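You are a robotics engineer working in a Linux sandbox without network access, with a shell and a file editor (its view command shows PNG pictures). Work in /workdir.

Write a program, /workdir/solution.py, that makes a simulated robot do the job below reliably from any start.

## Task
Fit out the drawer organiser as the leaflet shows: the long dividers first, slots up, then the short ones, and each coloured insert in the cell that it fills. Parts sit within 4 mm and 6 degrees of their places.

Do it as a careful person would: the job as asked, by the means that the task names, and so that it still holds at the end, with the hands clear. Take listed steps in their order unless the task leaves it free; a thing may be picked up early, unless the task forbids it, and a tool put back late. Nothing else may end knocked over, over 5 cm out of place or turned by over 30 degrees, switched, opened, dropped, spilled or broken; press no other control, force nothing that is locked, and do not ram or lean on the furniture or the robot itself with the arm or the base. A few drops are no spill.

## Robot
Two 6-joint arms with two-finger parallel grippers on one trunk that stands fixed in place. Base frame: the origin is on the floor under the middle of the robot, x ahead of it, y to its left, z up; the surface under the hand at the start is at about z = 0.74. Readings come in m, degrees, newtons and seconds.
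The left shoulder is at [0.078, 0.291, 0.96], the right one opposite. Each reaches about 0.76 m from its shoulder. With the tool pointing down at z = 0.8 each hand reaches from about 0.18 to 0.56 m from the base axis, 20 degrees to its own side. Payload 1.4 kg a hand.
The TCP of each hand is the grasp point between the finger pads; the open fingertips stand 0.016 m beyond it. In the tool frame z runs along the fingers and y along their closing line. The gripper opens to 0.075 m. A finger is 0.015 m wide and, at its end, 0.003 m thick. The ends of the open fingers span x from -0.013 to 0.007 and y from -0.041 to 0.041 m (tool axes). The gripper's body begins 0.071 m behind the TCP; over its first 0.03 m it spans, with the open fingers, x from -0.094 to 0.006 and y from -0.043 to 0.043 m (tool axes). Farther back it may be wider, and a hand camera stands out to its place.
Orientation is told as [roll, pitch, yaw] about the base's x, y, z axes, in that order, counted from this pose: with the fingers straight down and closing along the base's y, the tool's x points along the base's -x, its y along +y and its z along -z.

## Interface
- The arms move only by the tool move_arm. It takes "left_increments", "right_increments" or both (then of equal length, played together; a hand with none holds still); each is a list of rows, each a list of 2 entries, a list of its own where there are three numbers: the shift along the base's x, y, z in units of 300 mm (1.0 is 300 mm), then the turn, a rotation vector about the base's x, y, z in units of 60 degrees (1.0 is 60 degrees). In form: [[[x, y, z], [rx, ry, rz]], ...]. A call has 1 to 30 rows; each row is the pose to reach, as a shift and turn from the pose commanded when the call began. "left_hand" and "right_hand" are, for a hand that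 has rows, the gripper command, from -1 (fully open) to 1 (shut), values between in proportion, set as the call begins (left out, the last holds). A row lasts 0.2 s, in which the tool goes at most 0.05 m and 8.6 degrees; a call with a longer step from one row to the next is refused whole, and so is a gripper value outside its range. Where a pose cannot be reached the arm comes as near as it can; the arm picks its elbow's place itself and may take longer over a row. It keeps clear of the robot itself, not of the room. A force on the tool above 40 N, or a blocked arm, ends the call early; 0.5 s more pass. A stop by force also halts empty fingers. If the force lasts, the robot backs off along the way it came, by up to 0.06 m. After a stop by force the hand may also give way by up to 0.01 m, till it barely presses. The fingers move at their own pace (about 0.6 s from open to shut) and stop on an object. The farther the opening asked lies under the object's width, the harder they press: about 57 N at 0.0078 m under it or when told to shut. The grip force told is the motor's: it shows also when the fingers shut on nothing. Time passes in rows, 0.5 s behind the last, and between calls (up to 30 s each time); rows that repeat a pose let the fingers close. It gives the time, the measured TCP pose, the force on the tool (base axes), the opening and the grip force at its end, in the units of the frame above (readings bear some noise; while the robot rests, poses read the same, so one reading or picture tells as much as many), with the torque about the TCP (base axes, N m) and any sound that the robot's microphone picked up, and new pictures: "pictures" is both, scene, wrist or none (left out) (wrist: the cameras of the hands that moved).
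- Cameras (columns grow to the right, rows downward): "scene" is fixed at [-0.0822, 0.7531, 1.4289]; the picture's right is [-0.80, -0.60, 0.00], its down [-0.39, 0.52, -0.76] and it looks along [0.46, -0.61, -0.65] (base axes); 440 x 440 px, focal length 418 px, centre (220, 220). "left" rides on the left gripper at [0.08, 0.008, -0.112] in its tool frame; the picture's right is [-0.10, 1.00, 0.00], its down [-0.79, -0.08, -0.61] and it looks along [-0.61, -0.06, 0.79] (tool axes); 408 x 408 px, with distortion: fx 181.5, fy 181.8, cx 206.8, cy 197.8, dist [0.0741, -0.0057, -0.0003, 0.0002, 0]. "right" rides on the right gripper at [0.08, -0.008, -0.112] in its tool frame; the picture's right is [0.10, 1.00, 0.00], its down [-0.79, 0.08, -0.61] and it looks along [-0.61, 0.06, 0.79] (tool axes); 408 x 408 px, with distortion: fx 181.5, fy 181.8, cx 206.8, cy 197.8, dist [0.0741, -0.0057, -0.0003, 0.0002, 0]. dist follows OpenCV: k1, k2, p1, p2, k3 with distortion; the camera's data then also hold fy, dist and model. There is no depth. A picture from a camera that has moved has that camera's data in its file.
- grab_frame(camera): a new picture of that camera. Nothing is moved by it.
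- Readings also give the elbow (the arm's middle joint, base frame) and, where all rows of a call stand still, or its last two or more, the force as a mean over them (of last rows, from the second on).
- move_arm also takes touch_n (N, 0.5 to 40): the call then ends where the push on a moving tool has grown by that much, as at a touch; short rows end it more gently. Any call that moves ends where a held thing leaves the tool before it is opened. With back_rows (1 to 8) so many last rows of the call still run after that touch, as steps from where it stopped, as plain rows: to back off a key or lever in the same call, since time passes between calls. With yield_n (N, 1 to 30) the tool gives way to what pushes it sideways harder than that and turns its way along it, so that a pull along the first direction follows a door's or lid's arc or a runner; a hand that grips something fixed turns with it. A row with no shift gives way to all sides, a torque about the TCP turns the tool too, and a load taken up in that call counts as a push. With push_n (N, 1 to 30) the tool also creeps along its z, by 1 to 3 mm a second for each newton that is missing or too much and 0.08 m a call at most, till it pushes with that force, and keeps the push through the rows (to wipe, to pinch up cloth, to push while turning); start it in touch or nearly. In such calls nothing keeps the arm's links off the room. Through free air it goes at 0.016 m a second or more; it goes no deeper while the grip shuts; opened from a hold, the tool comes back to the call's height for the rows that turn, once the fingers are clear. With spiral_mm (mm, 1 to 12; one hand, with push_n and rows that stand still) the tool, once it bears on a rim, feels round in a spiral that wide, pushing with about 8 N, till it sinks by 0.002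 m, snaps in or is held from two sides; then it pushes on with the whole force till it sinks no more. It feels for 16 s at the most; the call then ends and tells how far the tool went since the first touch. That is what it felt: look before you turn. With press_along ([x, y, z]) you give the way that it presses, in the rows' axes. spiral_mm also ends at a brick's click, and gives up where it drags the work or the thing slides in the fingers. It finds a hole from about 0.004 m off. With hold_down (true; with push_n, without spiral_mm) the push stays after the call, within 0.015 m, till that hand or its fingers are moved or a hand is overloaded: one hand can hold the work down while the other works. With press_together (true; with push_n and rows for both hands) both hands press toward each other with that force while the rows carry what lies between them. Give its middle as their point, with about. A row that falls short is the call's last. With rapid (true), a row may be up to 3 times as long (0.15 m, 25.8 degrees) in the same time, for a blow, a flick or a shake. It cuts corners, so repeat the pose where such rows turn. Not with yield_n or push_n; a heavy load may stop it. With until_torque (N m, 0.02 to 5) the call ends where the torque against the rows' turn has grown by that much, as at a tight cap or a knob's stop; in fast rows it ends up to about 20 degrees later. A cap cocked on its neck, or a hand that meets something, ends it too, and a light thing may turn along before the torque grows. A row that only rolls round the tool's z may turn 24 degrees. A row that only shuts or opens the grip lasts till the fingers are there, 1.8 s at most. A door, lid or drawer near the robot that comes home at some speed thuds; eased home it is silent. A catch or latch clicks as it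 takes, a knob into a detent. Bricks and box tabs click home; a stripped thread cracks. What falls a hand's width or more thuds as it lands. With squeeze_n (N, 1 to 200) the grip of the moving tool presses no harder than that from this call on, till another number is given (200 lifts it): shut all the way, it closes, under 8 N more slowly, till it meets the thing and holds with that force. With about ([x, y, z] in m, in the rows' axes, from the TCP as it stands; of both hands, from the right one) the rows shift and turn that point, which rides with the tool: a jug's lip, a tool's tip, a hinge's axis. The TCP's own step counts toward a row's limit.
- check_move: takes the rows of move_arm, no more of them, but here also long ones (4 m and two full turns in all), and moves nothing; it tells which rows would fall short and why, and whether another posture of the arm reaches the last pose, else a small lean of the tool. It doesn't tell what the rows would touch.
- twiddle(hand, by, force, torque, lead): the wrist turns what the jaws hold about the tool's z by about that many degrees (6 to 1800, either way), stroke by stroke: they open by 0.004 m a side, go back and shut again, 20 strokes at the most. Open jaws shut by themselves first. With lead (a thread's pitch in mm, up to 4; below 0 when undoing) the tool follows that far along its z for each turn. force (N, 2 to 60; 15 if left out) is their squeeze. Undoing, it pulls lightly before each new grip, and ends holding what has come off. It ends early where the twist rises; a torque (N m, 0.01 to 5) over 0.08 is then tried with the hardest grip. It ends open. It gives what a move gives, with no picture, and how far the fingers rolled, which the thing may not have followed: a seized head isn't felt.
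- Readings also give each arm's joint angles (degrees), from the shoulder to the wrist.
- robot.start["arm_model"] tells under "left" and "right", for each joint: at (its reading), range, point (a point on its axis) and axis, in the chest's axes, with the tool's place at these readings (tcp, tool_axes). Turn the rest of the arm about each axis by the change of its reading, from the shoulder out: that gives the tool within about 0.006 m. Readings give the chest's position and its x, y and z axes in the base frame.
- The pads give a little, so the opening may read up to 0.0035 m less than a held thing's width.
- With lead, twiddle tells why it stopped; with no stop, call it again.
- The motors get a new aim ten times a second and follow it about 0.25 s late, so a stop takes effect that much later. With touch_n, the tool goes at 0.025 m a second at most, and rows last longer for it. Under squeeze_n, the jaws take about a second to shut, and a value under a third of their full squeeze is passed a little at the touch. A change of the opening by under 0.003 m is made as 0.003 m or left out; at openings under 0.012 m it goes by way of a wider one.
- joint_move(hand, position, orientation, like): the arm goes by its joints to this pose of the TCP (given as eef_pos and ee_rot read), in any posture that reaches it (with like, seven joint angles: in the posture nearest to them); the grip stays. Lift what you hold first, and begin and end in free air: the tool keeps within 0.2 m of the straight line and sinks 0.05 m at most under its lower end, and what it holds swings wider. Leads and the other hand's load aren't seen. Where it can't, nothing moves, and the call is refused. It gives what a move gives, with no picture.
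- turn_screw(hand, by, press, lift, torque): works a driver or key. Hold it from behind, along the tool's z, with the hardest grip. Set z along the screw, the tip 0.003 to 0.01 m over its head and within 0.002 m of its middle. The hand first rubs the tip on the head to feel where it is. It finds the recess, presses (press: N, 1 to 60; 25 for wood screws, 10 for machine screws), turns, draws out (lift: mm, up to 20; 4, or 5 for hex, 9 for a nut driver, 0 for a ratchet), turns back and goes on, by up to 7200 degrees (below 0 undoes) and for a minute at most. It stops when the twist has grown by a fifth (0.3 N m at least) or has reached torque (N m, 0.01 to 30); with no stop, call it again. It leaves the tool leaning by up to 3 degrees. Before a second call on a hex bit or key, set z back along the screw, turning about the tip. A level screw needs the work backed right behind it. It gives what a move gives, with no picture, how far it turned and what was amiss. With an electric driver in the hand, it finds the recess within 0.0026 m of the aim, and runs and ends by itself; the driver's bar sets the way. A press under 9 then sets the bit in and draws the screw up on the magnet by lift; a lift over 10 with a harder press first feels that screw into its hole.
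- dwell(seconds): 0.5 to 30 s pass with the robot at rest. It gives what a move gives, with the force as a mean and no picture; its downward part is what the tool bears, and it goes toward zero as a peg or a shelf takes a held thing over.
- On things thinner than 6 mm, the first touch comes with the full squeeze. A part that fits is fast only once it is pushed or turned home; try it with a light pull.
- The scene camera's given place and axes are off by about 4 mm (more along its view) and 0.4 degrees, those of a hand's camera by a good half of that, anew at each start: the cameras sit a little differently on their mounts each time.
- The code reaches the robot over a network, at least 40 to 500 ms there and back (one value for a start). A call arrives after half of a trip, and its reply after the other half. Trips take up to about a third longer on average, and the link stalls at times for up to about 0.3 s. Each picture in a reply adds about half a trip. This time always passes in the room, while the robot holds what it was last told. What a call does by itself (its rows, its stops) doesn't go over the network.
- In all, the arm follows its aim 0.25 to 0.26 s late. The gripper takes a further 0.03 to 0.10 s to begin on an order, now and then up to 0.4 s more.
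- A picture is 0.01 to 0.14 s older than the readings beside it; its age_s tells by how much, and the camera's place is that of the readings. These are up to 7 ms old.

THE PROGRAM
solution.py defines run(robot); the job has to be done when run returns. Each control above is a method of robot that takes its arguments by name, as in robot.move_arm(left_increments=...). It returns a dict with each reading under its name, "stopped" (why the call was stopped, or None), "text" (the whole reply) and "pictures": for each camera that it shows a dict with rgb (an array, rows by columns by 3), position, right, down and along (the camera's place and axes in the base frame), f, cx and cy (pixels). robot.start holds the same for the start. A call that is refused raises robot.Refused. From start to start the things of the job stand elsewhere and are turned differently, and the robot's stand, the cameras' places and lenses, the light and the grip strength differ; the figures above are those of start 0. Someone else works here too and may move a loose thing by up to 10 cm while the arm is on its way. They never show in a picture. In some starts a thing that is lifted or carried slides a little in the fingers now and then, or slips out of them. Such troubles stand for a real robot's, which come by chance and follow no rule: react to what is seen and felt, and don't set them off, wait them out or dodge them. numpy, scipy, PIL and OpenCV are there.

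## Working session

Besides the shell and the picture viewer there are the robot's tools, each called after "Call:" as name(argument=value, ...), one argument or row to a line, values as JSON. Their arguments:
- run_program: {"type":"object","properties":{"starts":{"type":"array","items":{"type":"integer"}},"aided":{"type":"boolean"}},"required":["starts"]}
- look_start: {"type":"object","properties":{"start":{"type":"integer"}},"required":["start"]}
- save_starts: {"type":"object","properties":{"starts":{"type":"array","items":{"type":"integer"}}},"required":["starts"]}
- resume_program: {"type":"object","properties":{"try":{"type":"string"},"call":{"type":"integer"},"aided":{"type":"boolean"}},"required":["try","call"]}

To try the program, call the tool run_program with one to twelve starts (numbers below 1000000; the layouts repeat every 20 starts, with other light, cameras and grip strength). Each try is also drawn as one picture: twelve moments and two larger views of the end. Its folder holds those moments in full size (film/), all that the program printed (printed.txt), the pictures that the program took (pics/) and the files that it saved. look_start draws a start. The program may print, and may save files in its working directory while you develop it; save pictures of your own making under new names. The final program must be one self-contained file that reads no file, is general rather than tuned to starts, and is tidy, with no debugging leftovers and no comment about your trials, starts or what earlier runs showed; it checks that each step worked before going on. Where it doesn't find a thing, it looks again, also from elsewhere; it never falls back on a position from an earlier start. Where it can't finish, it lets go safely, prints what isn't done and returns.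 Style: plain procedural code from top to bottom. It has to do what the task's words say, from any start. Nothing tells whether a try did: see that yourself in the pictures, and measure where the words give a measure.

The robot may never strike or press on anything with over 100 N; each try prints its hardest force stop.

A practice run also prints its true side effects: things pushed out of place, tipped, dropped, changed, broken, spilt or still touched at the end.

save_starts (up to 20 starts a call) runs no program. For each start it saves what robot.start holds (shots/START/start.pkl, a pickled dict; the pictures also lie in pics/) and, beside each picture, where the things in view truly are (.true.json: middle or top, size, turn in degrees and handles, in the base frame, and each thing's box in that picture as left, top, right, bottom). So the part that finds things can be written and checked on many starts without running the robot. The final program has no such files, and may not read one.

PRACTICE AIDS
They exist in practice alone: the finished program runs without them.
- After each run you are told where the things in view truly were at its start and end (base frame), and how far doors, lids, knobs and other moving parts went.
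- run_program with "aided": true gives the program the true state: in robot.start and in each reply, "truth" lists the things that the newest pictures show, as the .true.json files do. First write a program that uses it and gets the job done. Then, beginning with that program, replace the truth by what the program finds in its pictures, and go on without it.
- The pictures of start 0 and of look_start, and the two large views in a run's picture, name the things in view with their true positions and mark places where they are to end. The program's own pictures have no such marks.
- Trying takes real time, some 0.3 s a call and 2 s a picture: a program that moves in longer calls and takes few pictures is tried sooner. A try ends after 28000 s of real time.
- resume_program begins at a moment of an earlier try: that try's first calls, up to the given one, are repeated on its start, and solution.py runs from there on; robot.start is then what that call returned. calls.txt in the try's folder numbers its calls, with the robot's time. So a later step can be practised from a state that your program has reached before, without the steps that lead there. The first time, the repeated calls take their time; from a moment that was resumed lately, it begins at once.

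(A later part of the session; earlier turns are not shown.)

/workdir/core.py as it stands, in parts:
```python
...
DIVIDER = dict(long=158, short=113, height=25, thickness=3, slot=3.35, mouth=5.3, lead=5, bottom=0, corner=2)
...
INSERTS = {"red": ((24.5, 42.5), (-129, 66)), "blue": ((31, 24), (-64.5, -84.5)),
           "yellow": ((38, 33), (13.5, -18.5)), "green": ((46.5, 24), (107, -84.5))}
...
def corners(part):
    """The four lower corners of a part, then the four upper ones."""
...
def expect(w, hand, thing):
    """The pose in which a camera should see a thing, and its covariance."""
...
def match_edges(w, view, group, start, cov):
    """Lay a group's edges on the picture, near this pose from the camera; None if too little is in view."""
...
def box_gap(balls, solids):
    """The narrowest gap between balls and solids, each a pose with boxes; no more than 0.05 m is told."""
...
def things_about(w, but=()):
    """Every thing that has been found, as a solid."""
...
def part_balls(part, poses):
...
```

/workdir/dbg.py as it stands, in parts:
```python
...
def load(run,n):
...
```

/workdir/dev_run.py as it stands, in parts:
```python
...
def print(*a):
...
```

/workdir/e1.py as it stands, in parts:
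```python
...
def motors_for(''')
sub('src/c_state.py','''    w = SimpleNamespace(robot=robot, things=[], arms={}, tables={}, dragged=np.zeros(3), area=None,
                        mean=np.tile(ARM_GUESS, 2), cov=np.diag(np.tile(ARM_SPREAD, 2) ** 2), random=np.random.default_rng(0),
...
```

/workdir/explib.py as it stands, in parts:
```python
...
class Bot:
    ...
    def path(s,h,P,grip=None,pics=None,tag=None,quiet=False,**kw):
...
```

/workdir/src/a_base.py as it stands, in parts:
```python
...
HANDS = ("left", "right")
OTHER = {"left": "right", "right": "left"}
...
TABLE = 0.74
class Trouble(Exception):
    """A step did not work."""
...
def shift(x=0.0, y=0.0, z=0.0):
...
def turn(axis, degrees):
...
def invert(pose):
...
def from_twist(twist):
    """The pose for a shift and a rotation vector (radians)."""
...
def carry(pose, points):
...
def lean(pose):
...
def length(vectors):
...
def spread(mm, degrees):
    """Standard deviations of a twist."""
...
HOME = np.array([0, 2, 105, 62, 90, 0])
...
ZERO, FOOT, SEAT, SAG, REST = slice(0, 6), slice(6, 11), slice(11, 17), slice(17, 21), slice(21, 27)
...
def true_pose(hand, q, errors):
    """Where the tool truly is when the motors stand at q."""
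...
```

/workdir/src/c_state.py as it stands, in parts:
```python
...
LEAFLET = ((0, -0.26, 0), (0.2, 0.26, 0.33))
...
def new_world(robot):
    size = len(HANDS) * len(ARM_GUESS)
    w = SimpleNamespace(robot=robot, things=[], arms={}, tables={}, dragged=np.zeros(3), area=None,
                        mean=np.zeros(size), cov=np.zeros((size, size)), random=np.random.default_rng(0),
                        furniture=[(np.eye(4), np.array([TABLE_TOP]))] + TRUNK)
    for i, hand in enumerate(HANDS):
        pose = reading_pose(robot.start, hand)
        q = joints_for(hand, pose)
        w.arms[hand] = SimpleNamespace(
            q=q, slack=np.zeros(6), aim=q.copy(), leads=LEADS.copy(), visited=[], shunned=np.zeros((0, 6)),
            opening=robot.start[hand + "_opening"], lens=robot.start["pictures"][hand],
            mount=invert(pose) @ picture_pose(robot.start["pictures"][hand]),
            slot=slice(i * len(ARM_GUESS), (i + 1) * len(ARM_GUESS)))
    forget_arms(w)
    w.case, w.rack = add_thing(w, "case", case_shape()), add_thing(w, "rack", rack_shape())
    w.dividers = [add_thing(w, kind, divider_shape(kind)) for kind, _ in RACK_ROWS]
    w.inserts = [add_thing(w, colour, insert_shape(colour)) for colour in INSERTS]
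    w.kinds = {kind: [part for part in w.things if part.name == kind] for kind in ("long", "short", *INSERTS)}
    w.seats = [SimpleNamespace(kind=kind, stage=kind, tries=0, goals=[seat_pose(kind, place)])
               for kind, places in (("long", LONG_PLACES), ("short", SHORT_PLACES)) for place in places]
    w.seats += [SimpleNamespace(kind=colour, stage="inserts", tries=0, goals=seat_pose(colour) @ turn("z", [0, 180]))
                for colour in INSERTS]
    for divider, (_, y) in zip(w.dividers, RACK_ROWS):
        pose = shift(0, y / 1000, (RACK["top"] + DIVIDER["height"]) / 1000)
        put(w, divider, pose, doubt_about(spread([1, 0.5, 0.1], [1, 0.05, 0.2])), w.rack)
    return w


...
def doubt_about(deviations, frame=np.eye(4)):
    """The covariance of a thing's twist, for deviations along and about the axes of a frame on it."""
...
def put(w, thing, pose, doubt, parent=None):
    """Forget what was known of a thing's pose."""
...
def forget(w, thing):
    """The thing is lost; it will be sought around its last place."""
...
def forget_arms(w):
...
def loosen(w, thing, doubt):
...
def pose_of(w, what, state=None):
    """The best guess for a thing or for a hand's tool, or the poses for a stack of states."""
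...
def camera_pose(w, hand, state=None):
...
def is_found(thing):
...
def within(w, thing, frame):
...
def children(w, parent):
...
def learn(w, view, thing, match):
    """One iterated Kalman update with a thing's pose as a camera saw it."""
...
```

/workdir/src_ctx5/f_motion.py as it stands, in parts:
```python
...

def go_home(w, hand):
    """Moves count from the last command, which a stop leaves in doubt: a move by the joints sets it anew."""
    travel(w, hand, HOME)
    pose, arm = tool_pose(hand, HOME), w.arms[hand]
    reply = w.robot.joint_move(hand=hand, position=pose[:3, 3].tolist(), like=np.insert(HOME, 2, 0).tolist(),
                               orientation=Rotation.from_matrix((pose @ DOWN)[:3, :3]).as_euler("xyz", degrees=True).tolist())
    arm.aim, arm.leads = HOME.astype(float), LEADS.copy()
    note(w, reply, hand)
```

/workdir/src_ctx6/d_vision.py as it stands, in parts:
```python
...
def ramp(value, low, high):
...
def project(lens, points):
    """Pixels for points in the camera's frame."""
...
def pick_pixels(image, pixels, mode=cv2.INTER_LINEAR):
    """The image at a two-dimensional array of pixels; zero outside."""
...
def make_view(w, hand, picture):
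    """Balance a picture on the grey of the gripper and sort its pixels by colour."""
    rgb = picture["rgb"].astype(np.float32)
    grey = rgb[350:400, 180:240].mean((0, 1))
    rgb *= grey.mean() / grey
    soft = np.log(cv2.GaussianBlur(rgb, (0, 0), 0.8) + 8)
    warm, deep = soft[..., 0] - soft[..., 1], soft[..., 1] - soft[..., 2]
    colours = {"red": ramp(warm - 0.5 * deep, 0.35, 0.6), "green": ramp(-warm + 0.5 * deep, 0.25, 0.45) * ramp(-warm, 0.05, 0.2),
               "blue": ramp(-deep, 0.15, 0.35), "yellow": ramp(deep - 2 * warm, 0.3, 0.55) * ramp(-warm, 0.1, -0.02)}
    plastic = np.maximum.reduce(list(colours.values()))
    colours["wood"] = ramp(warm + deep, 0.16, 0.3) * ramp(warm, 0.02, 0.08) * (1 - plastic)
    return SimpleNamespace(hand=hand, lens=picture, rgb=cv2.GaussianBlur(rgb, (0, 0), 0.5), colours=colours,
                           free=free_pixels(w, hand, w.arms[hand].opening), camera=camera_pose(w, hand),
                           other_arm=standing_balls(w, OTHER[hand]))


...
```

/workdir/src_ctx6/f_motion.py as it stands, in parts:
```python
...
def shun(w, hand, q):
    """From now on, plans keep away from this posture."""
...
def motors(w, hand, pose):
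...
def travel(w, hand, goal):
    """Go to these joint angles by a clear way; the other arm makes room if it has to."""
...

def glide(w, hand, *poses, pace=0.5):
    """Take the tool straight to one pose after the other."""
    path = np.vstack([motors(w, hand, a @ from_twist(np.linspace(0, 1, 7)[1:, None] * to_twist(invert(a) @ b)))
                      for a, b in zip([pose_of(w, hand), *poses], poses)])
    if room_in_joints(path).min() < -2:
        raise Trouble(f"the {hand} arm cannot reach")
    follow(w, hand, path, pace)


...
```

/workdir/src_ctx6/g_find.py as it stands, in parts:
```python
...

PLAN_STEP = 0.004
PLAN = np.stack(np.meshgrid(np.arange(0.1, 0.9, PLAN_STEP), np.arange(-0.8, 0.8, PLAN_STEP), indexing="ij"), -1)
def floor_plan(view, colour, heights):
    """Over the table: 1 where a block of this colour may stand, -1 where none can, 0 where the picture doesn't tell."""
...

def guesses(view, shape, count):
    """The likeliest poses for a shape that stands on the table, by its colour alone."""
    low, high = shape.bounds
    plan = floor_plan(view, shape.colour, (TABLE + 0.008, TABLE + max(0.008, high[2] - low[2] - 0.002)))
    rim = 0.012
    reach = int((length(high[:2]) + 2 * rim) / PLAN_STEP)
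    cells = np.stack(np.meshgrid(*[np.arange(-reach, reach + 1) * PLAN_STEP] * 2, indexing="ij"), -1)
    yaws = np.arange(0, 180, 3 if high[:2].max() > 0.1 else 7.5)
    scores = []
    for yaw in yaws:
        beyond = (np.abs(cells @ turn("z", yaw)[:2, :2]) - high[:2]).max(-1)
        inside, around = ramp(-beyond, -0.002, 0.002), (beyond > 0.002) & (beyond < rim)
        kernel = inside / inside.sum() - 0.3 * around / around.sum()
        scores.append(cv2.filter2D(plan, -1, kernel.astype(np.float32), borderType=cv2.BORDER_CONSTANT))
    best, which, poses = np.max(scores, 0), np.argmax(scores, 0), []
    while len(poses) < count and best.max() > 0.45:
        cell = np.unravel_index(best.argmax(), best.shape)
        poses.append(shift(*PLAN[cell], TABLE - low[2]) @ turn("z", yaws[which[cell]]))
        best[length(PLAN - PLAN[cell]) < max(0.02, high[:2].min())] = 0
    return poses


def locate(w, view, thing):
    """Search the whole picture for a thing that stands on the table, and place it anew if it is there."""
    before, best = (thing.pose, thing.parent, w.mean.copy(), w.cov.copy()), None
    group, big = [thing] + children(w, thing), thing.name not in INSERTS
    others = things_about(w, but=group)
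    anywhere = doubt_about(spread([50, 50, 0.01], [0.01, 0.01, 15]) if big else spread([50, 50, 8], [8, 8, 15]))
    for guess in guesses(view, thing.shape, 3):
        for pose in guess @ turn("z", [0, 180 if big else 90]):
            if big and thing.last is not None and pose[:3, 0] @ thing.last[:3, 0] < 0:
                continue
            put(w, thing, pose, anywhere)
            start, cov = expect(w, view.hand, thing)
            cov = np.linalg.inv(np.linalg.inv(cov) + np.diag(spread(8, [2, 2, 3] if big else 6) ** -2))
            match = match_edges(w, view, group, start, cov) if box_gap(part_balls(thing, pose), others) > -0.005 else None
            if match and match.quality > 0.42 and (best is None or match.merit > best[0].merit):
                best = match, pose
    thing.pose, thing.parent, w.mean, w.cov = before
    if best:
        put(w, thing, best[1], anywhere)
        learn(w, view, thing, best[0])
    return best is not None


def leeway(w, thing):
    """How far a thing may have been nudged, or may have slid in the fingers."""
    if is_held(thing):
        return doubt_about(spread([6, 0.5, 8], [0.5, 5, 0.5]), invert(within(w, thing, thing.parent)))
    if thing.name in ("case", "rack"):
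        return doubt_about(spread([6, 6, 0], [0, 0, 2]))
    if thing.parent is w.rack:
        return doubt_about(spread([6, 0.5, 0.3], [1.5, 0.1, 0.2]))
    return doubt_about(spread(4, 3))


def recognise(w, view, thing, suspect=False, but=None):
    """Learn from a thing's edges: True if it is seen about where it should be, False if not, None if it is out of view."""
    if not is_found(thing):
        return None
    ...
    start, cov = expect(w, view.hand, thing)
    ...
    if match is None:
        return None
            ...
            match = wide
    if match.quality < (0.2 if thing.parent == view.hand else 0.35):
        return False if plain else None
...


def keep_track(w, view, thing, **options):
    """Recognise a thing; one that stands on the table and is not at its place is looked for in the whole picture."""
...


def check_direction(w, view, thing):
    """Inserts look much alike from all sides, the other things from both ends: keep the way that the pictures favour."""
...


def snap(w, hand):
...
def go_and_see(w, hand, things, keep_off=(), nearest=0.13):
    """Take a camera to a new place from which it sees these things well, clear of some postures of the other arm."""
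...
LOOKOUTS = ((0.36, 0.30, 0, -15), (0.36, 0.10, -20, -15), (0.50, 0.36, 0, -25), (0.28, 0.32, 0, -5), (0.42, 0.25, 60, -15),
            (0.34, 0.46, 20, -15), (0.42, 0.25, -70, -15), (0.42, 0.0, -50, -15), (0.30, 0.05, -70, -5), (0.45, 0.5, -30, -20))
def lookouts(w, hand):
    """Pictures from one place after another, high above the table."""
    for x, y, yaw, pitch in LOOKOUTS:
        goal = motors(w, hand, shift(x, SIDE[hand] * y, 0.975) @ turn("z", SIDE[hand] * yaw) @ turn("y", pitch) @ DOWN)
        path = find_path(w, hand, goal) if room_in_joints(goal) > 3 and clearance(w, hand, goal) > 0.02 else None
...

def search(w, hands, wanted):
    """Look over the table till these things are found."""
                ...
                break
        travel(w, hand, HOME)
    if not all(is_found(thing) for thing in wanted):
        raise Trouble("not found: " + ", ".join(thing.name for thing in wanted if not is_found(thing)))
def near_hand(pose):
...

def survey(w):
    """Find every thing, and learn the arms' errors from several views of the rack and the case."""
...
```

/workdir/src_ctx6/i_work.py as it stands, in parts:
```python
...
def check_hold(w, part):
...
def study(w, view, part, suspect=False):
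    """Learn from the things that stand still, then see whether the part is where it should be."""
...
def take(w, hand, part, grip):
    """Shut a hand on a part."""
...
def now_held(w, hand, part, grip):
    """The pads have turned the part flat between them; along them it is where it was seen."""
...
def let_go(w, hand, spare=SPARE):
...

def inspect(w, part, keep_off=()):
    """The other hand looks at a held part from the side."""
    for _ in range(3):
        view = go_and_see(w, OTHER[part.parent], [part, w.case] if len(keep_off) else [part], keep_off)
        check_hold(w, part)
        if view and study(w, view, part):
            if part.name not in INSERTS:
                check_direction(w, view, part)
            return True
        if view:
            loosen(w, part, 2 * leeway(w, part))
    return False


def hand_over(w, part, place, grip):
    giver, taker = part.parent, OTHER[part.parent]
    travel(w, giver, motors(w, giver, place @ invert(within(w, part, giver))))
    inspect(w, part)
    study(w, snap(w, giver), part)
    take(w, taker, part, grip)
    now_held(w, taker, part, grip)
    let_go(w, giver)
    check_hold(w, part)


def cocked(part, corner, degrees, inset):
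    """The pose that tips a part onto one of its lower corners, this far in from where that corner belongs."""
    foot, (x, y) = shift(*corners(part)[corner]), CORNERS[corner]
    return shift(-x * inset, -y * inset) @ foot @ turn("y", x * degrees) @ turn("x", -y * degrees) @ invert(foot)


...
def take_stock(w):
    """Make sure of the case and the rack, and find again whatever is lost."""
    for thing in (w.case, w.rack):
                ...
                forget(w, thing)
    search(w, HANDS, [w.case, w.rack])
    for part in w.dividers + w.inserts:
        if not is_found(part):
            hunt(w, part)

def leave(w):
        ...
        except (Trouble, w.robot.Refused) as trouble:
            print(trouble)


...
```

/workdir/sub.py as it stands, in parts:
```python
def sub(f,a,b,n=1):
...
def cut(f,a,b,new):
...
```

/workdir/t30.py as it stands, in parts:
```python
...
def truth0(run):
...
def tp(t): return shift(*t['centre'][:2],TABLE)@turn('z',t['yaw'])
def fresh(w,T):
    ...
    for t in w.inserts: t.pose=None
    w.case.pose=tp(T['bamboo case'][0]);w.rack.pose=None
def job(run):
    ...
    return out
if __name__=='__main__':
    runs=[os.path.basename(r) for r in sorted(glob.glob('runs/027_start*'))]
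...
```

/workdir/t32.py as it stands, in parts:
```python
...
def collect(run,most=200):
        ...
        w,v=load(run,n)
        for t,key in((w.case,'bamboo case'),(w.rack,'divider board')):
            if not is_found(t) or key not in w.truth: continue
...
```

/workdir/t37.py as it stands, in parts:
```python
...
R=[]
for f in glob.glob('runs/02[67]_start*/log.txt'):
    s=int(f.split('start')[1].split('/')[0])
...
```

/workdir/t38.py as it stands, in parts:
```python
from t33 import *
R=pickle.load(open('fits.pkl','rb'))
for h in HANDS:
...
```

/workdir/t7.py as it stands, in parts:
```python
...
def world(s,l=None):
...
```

View /workdir/v/a.png

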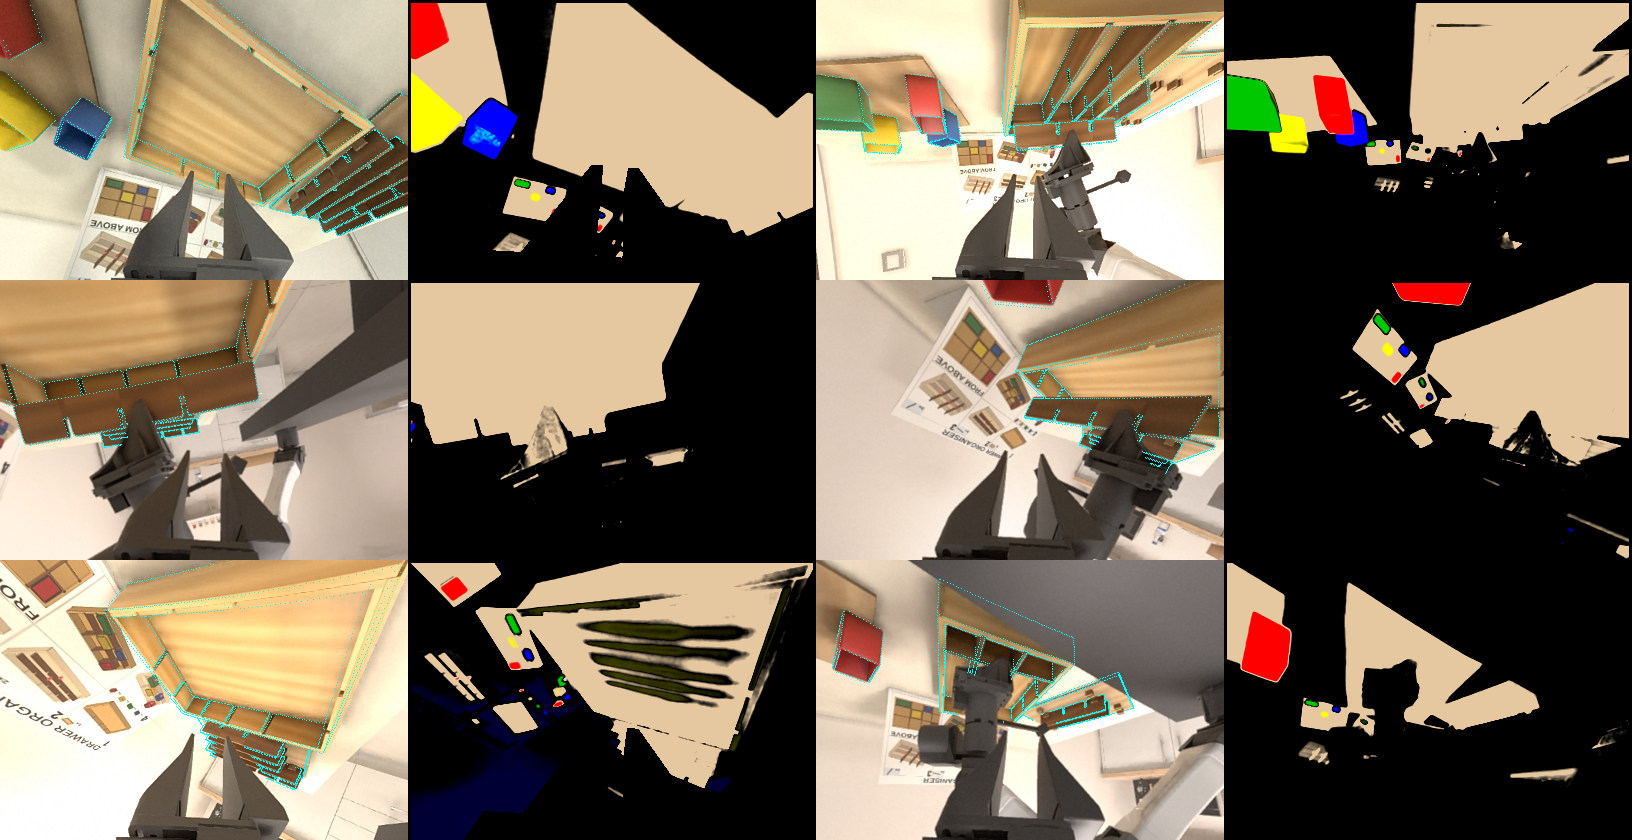

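```bash
cd /workdir && cat > e2.py <<'E'
from sub import *
sub('src/d_vision.py','''    colours["wood"] = ramp(warm + deep, 0.16, 0.3) * ramp(warm, 0.02, 0.08) * (1 - plastic)
''','''    glaring = picture["rgb"][..., 0] > 250
    colours["wood"] = ramp(warm + deep, 0.16, 0.3) * np.maximum(ramp(warm, 0.02, 0.08), glaring) * (1 - plastic)
''')
cut('src/g_find.py','def guesses(','    rim = 0.012','''def guesses(view, shape, others):
    """The likeliest poses for a shape that stands on the table, by its colour alone."""
    low, high = shape.bounds
    plan = floor_plan(view, shape.colour, (TABLE + 0.008, TABLE + max(0.008, high[2] - low[2] - 0.002)))
    for pose, boxes in others:
        if pose[2, 3] < TABLE + 0.005:
            plan[(np.abs((PLAN - pose[:2, 3]) @ pose[:2, :2]) < boxes[:, 1, :2].max(0)).all(-1)] = -1
''')
sub('src/g_find.py','''    while len(poses) < count and best.max() > 0.45:''','''    while len(poses) < GC[0] and best.max() > GC[1]:''')
sub('src/g_find.py','''< max(0.02, high[:2].min())] = 0''','''< GC[2]] = 0''')
sub('src/g_find.py','''guesses(view, thing.shape, 3)''','''guesses(view, thing.shape, others)''')
sub('src/g_find.py','''spread(8, [2, 2, 3] if big else 6) ** -2''','''(spread([GC[3], GC[3], 8], [2, 2, GC[4]]) if big else spread(8, 6)) ** -2''')
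sub('src/g_find.py','''PLAN_STEP = 0.004''','''GC = [3, 0.45, 0.12, 8, 3]
PLAN_STEP = 0.004''')
sub('src/g_find.py','''box_gap(part_balls(thing, pose), others) > -0.005 else None''','''big or box_gap(part_balls(thing, pose), others) > -0.005 else None''')
E
python3 e2.py && python3 build.py && cat > t43.py <<'E'
# locate on lookout views with fresh arms
from t30 import *
def dist(t,a,b): return length(carry(a,corners(t))[:,None]-carry(b,corners(t))).min(1).max()*1e3
VAR=eval(sys.argv[1])
def job(run):
    out=[];T=truth0(run);fin=pickle.load(open('fits.pkl','rb')).get(run) or pickle.load(open('fits.pkl','rb')).get({'027_start22':'026_start2'}.get(run))
    for n in(1,2):
        for name,key in(('rack','divider board'),('case','bamboo case')):
            row=[]
            for gc in VAR:
                core.GC[:]=gc;w,v=load(run,n);w0,_=load(run,1)
                if n==2 and v.hand=='left' and 0: continue
                w.mean,w.cov=w0.mean,w0.cov
                for a,b in zip(w.things,w0.things): a.pose=b.pose
                forget_arms(w);v.camera=camera_pose(w,v.hand);t=getattr(w,name)
                e=np.r_[fin[HANDS.index(v.hand)],np.zeros(6)] if fin else pickle.load(open('runs/022_start8/world.pkl','rb')).mean[w.arms[v.hand].slot]
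                a=w.arms[v.hand];p=invert(true_pose(v.hand,a.q+a.slack,e)@a.mount@from_twist(e[SEAT]))@tp(w.truth.get(key,T[key])[0])
                fr=(pick_pixels(v.free,project(v.lens,carry(p,t.shape.skin))[None])>.5).mean();Q=[]
                core.learn=lambda w,v,t,m:(Q.append(m),learn(w,v,t,m))
                t0=time.time();r=locate(w,v,t);core.learn=learn
                row.append((dist(t,Q[0].pose,p),Q[0].quality,(pick_pixels(v.free,project(v.lens,carry(Q[0].pose,t.shape.skin))[None])>.5).mean(),time.time()-t0) if r else (-1,0,0,time.time()-t0))
            out.append((run,n,name,fr,row))
    return out
if __name__=='__main__':
    runs=[os.path.basename(r) for r in sorted(glob.glob('runs/02[67]_start*'))]
    with Pool(2) as p: R=sum(p.map(job,runs),[])
    for i,gc in enumerate(VAR):
        print(gc)
        for name in('case','rack'):
            for lo,hi in((0,.4),(.4,.7),(.7,1.1)):
                S=[r[4][i] for r in R if r[2]==name and lo<=r[3]<hi]
                if S: print('  ',name,lo,'n',len(S),'right',sum(0<=r[0]<15 for r in S),'minq %.2f'%min([r[1] for r in S if 0<=r[0]<15],default=0),'none',sum(r[0]<0 for r in S),'false',['%.0fmm q%.2f f%.2f'%r[:3] for r in S if r[0]>=15],'t%.1f'%np.mean([r[3] for r in S]))
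E
time OMP_NUM_THREADS=1 python3 t43.py "[[3,.45,.12,8,3],[4,.35,.04,20,4]]"
```

```text
[3, 0.45, 0.12, 8, 3]
   case 0 n 4 right 0 minq 0.00 none 2 false ['40mm q0.42 f0.42', '325mm q0.45 f0.77'] t1.0
   case 0.4 n 16 right 10 minq 0.61 none 2 false ['123mm q0.65 f0.40', '164mm q0.47 f0.66', '134mm q0.53 f0.60', '72mm q0.47 f0.62'] t1.0
   case 0.7 n 28 right 24 minq 0.48 none 2 false ['17mm q0.44 f0.86', '16mm q0.45 f0.80'] t1.1
   rack 0 n 21 right 0 minq 0.00 none 21 false [] t1.5
   rack 0.4 n 2 right 0 minq 0.00 none 0 false ['66mm q0.65 f0.67', '66mm q0.74 f0.71'] t1.7
   rack 0.7 n 25 right 0 minq 0.00 none 0 false ['66mm q0.76 f0.77', '67mm q0.60 f0.83', '65mm q0.67 f0.77', '66mm q0.61 f0.79', '65mm q0.69 f0.75', '92mm q0.55 f0.83', '65mm q0.57 f0.88', '66mm q0.75 f0.78', '65mm q0.71 f0.82', '64mm q0.58 f0.70', '65mm q0.66 f0.96', '66mm q0.74 f0.76', '66mm q0.79 f0.83', '64mm q0.77 f0.88', '64mm q0.77 f0.70', '68mm q0.69 f0.73', '65mm q0.73 f0.81', '65mm q0.74 f0.82', '66mm q0.72 f0.84', '66mm q0.70 f0.84', '71mm q0.73 f0.84', '65mm q0.65 f0.78', '66mm q0.74 f0.90', '65mm q0.69 f0.88', '65mm q0.60 f0.82'] t1.8
[4, 0.35, 0.04, 20, 4]
   case 0 n 4 right 0 minq 0.00 none 3 false ['325mm q0.48 f0.78'] t1.6
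   case 0.4 n 16 right 13 minq 0.59 none 1 false ['16mm q0.68 f0.61', '40mm q0.58 f0.56'] t1.6
   case 0.7 n 28 right 27 minq 0.48 none 1 false [] t1.7
   rack 0 n 21 right 0 minq 0.00 none 21 false [] t2.5
   rack 0.4 n 2 right 0 minq 0.00 none 1 false ['66mm q0.74 f0.71'] t2.5
   rack 0.7 n 25 right 0 minq 0.00 none 1 false ['66mm q0.75 f0.77', '67mm q0.60 f0.83', '65mm q0.67 f0.77', '66mm q0.61 f0.79', '65mm q0.69 f0.75', '66mm q0.71 f0.87', '65mm q0.57 f0.88', '66mm q0.75 f0.78', '65mm q0.71 f0.82', '64mm q0.58 f0.70', '65mm q0.66 f0.96', '66mm q0.74 f0.76', '66mm q0.79 f0.83', '64mm q0.77 f0.88', '68mm q0.69 f0.73', '65mm q0.73 f0.81', '65mm q0.74 f0.82', '66mm q0.72 f0.84', '66mm q0.70 f0.84', '71mm q0.73 f0.84', '65mm q0.65 f0.78', '66mm q0.74 f0.90', '65mm q0.69 f0.88', '65mm q0.60 f0.82'] t2.6
real	2m50.289s
user	5m28.010s
sys	0m2.387s
```

```bash
cd /workdir && cat > e3.py <<'E'
from sub import *
f='src/g_find.py'
sub(f,'GC = [3, 0.45, 0.12, 8, 3]\n','')
sub(f,'len(poses) < GC[0] and best.max() > GC[1]','len(poses) < 4 and best.max() > 0.35')
sub(f,'< GC[2]] = 0','< 0.035] = 0')
cut(f,'def locate(','def leeway(','''def framed(view, thing, pose):
    """How much of a thing at this pose from the camera lies in the picture."""
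    return pick_pixels(view.free, project(view.lens, carry(pose, thing.shape.skin))[None]).mean()


def locate(w, view, thing, least=0.42):
    """Search the whole picture for a thing that stands on the table, and place it anew if it is there."""
    before, best = (thing.pose, thing.parent, w.mean.copy(), w.cov.copy()), None
    group, big = [thing] + children(w, thing), thing.name not in INSERTS
    others = things_about(w, but=group)
    anywhere = doubt_about(spread([50, 50, 0.01], [0.01, 0.01, 15]) if big else spread([50, 50, 8], [8, 8, 15]))
    near_guess = np.diag((spread([20, 20, 8], [2, 2, 4]) if big else spread(8, 6)) ** -2)
    for guess in guesses(view, thing.shape, others):
        for pose in guess @ turn("z", [0, 180 if big else 90]):
            if big and thing.last is not None and pose[:3, 0] @ thing.last[:3, 0] < 0:
                continue
            if not big and box_gap(part_balls(thing, pose), others) < -0.005:
                continue
            put(w, thing, pose, anywhere)
            start, cov = expect(w, view.hand, thing)
            match = match_edges(w, view, group, start, np.linalg.inv(np.linalg.inv(cov) + near_guess))
            if match and match.quality > least and (best is None or match.merit > best[0].merit):
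                best = match, pose
    thing.pose, thing.parent, w.mean, w.cov = before
    if best is None or big and framed(view, thing, best[0].pose) < 0.6:
        return False
    thing.votes = 0
    put(w, thing, best[1], anywhere)
    learn(w, view, thing, best[0])
    return True


''')
cut(f,'''    if match.quality < (0.2 if''','def check_direction(','''    if plain and match.quality < 0.5 and thing.parent is None and lean(pose_of(w, thing)) < 25 and thing.name not in DIVIDER:
        thing.last = pose_of(w, thing)
        if locate(w, view, thing, least=max(0.42, match.quality + 0.12)):
            return True
    if match.quality < (0.2 if thing.parent == view.hand else 0.35):
        return False if plain else None
    learn(w, view, thing, match)
    return True


''')
sub(f,'''    """Learn from a thing's edges: True if it is seen about where it should be, False if not, None if it is out of view."""''',
'''    """Learn from a thing's edges, also if it was moved: True if it is seen, False if not, None if it is out of view."""''')
sub(f,'''    for x, y, yaw, pitch in LOOKOUTS:
''','''    for x, y, yaw, pitch in LOOKOUTS + w.random.normal(0, min(1, w.troubles), np.shape(LOOKOUTS)) * (0.03, 0.03, 10, 4):
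''')
sub(f,'''        travel(w, hand, HOME)
    if not all(''','''        go_home(w, hand)
    if not all(''')
cut(f,'def survey(',None,'''def calibrate(w):
    """Learn the arms' errors anew, and the places of the things with them, from views that frame them well."""
    standing = [thing for thing in [w.case, w.rack] + w.inserts if is_found(thing) and thing.parent is None]
    forget_arms(w)
    for thing in standing:
        loosen(w, thing, 8 * leeway(w, thing))
    for hand in HANDS:
        beside = [thing for thing in [w.rack] * 2 + standing[1:] if near_hand(pose_of(w, thing)) == hand]
        for target in [w.case] * 3 + beside:
            view = go_and_see(w, hand, [target]) if target.name not in INSERTS or target.votes < 10 else None
            for thing in standing:
                if view and recognise(w, view, thing) and (thing is target or thing.name in INSERTS):
                    for part in children(w, thing) or [thing]:
                        if part.origin is None:
                            check_direction(w, view, part)
        go_home(w, hand)


def survey(w):
    """Find every thing, keep clear of the leaflet behind the case, and note the stretch of table that is in use."""
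    forget_arms(w)
    for thing in [w.case, w.rack] + w.inserts:
        forget(w, thing)
    search(w, HANDS, [w.rack, w.case])
    rim = carry(pose_of(w, w.case), corners(w.case))
    w.furniture[3:] = [(shift(max(rim[:, 0].max() + 0.01, 0.57), rim[:, 1].mean(), TABLE) @ turn("y", 33), np.array([LEAFLET]))]
    search(w, HANDS[::-1], w.inserts)
    calibrate(w)
    feet = np.vstack([carry(pose_of(w, thing), corners(thing))[:, :2] for thing in w.things])
    w.area = np.array([feet.min(0), feet.max(0)])


''')
sub('src/gg_hunt.py','keep_track','recognise')
sub('src/i_work.py','keep_track','recognise',0)
sub('src/f_motion.py','def glide(','''def go_home(w, hand):
    if not children(w, hand):
        travel(w, hand, HOME)


def glide(''')
sub('src/c_state.py','area=None,','area=None, troubles=0,')
f='src/i_work.py'
sub(f,'''    """Make sure of the case and the rack, and find again whatever is lost."""''','''    """Make sure of the case and the rack, now and then of the arms too, and find again whatever is lost."""''')
sub(f,'''    search(w, HANDS, [w.case, w.rack])
''','''    search(w, HANDS, [w.case, w.rack])
    if w.troubles % 4 == 3:
        calibrate(w)
''')
sub(f,'''            print(trouble)
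            upset = True''','''            print(trouble)
            upset, w.troubles = True, w.troubles + 1''')
cut(f,'def inspect(','def cocked(','''def inspect(w, part, keep_off=()):
    """The other hand looks at a held part from the side; None if it finds no place to look from."""
    seen = None
    for _ in range(3):
        view = go_and_see(w, OTHER[part.parent], [part, w.case] if len(keep_off) else [part], keep_off)
        check_hold(w, part)
        seen = view and study(w, view, part)
        if seen:
            if part.name not in INSERTS:
                check_direction(w, view, part)
            break
        if view:
            loosen(w, part, 2 * leeway(w, part))
    return seen


def hand_over(w, part, place, grip):
    giver, taker = part.parent, OTHER[part.parent]
    travel(w, giver, motors(w, giver, place @ invert(within(w, part, giver))))
    if inspect(w, part) is False:
        shun(w, giver, w.arms[giver].q)
        raise Trouble(f"the {part.name} part is not seen in the {giver} hand")
    study(w, snap(w, giver), part)
    take(w, taker, part, grip)
    now_held(w, taker, part, grip)
    let_go(w, giver)
    check_hold(w, part)


''')
E
python3 e3.py && grep -n "keep_track" src/*.py dev_*.py; python3 build.py dev_common.py dev_run.py && cat dev_resume.py summ.py
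```

```text
import glob
def restore(robot,run,n):
    d=glob.glob(f'/workdir/runs/{run}*')[0];v=pickle.load(open(d+'/views/%03d.pkl'%n,'rb'));w=v['w']
    SH={'case':case_shape(),'rack':rack_shape(),'long':divider_shape('long'),'short':divider_shape('short'),**{c:insert_shape(c) for c in INSERTS}}
    for t in w.things: t.shape=SH[t.name]
    for k in range(1,n+9):
        if not os.path.exists(d+'/views/%03d.pkl'%k) or all(w.arms[h].lens is not None for h in HANDS): break
        u=pickle.load(open(d+'/views/%03d.pkl'%k,'rb'));w.arms[u['hand']].lens=u['pic']
    w.robot=Spy(robot);DEV.w=w
    return w
import sys,glob,re
# python3 summ.py RUN [starts] : one line per start
for d in sorted(glob.glob(f'runs/{sys.argv[1]}_start*'),key=lambda d:int(d.split('start')[1])):
    if sys.argv[2:] and d.split('start')[1] not in sys.argv[2:]: continue
    out=[];cur=None;ns=0;dragging=False;last=None
    for l in open(d+'/log.txt'):
        m=re.match(r' *(\d+) +(.*)',l)
        if not m:
            if 'Error' in l or 'Refused' in l or 'Trouble' in l: out.append('!!'+l.strip()[:90])
            continue
        n,t=m.groups();a=t.split()
        if not a: continue
        if a[0]=='LOWER': cur=[a[1][0]+a[1][-1]+a[2][0].upper(),0,0,n];up=True
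        elif a[0]=='feet' and cur and a[1]=='move':
            z=(float(a[4])+float(a[8]))/2
            if z>74 and not up: up=True
            if z<67 and up: up=False;cur[1]+=1
            if z<50.5 and last is not None and last>=50.5: cur[2]+=1
            last=z
        elif a[0]=='LOWERED': out.append('%s%s'%(cur[0],'' if cur[1]<=1 else '(%d/%d@%s)'%tuple(cur[1:])));cur=None
        elif a[0]=='HANDOVER': out.append('>')
        elif a[0]=='DRAGGED': out.append('drag%.0f'%(float(a[1])*1e3));dragging=False
        elif a[0]=='TROUBLE':
            s='[%s%s]'%('%s %d/%d '%tuple(cur[:3]) if cur else '',re.sub('the |arm |part |hand ','',t[8:].split('{')[0])[:70].strip());cur=None
            if not out or out[-1].split('@')[0]!=s: out.append(s+'@'+n)
        elif a[0]=='MOVED' and dragging: pass
        elif a[0]=='DRAG': dragging=True
        elif a[0] in('MOVED','FOUND','SETDOWN'): out.append('{%s}@%s'%(re.sub(' +',' ',t)[:90],n))
        elif a[0] in('RESULT','PRINT'): out.append(t)
        elif a[0]=='NOT': ns+=1
        elif a[0]=='real': out.append('| %s calls, %ss, ns%d'%(n,a[2],ns))
    print(d.split('/')[1],' '.join(out))
```

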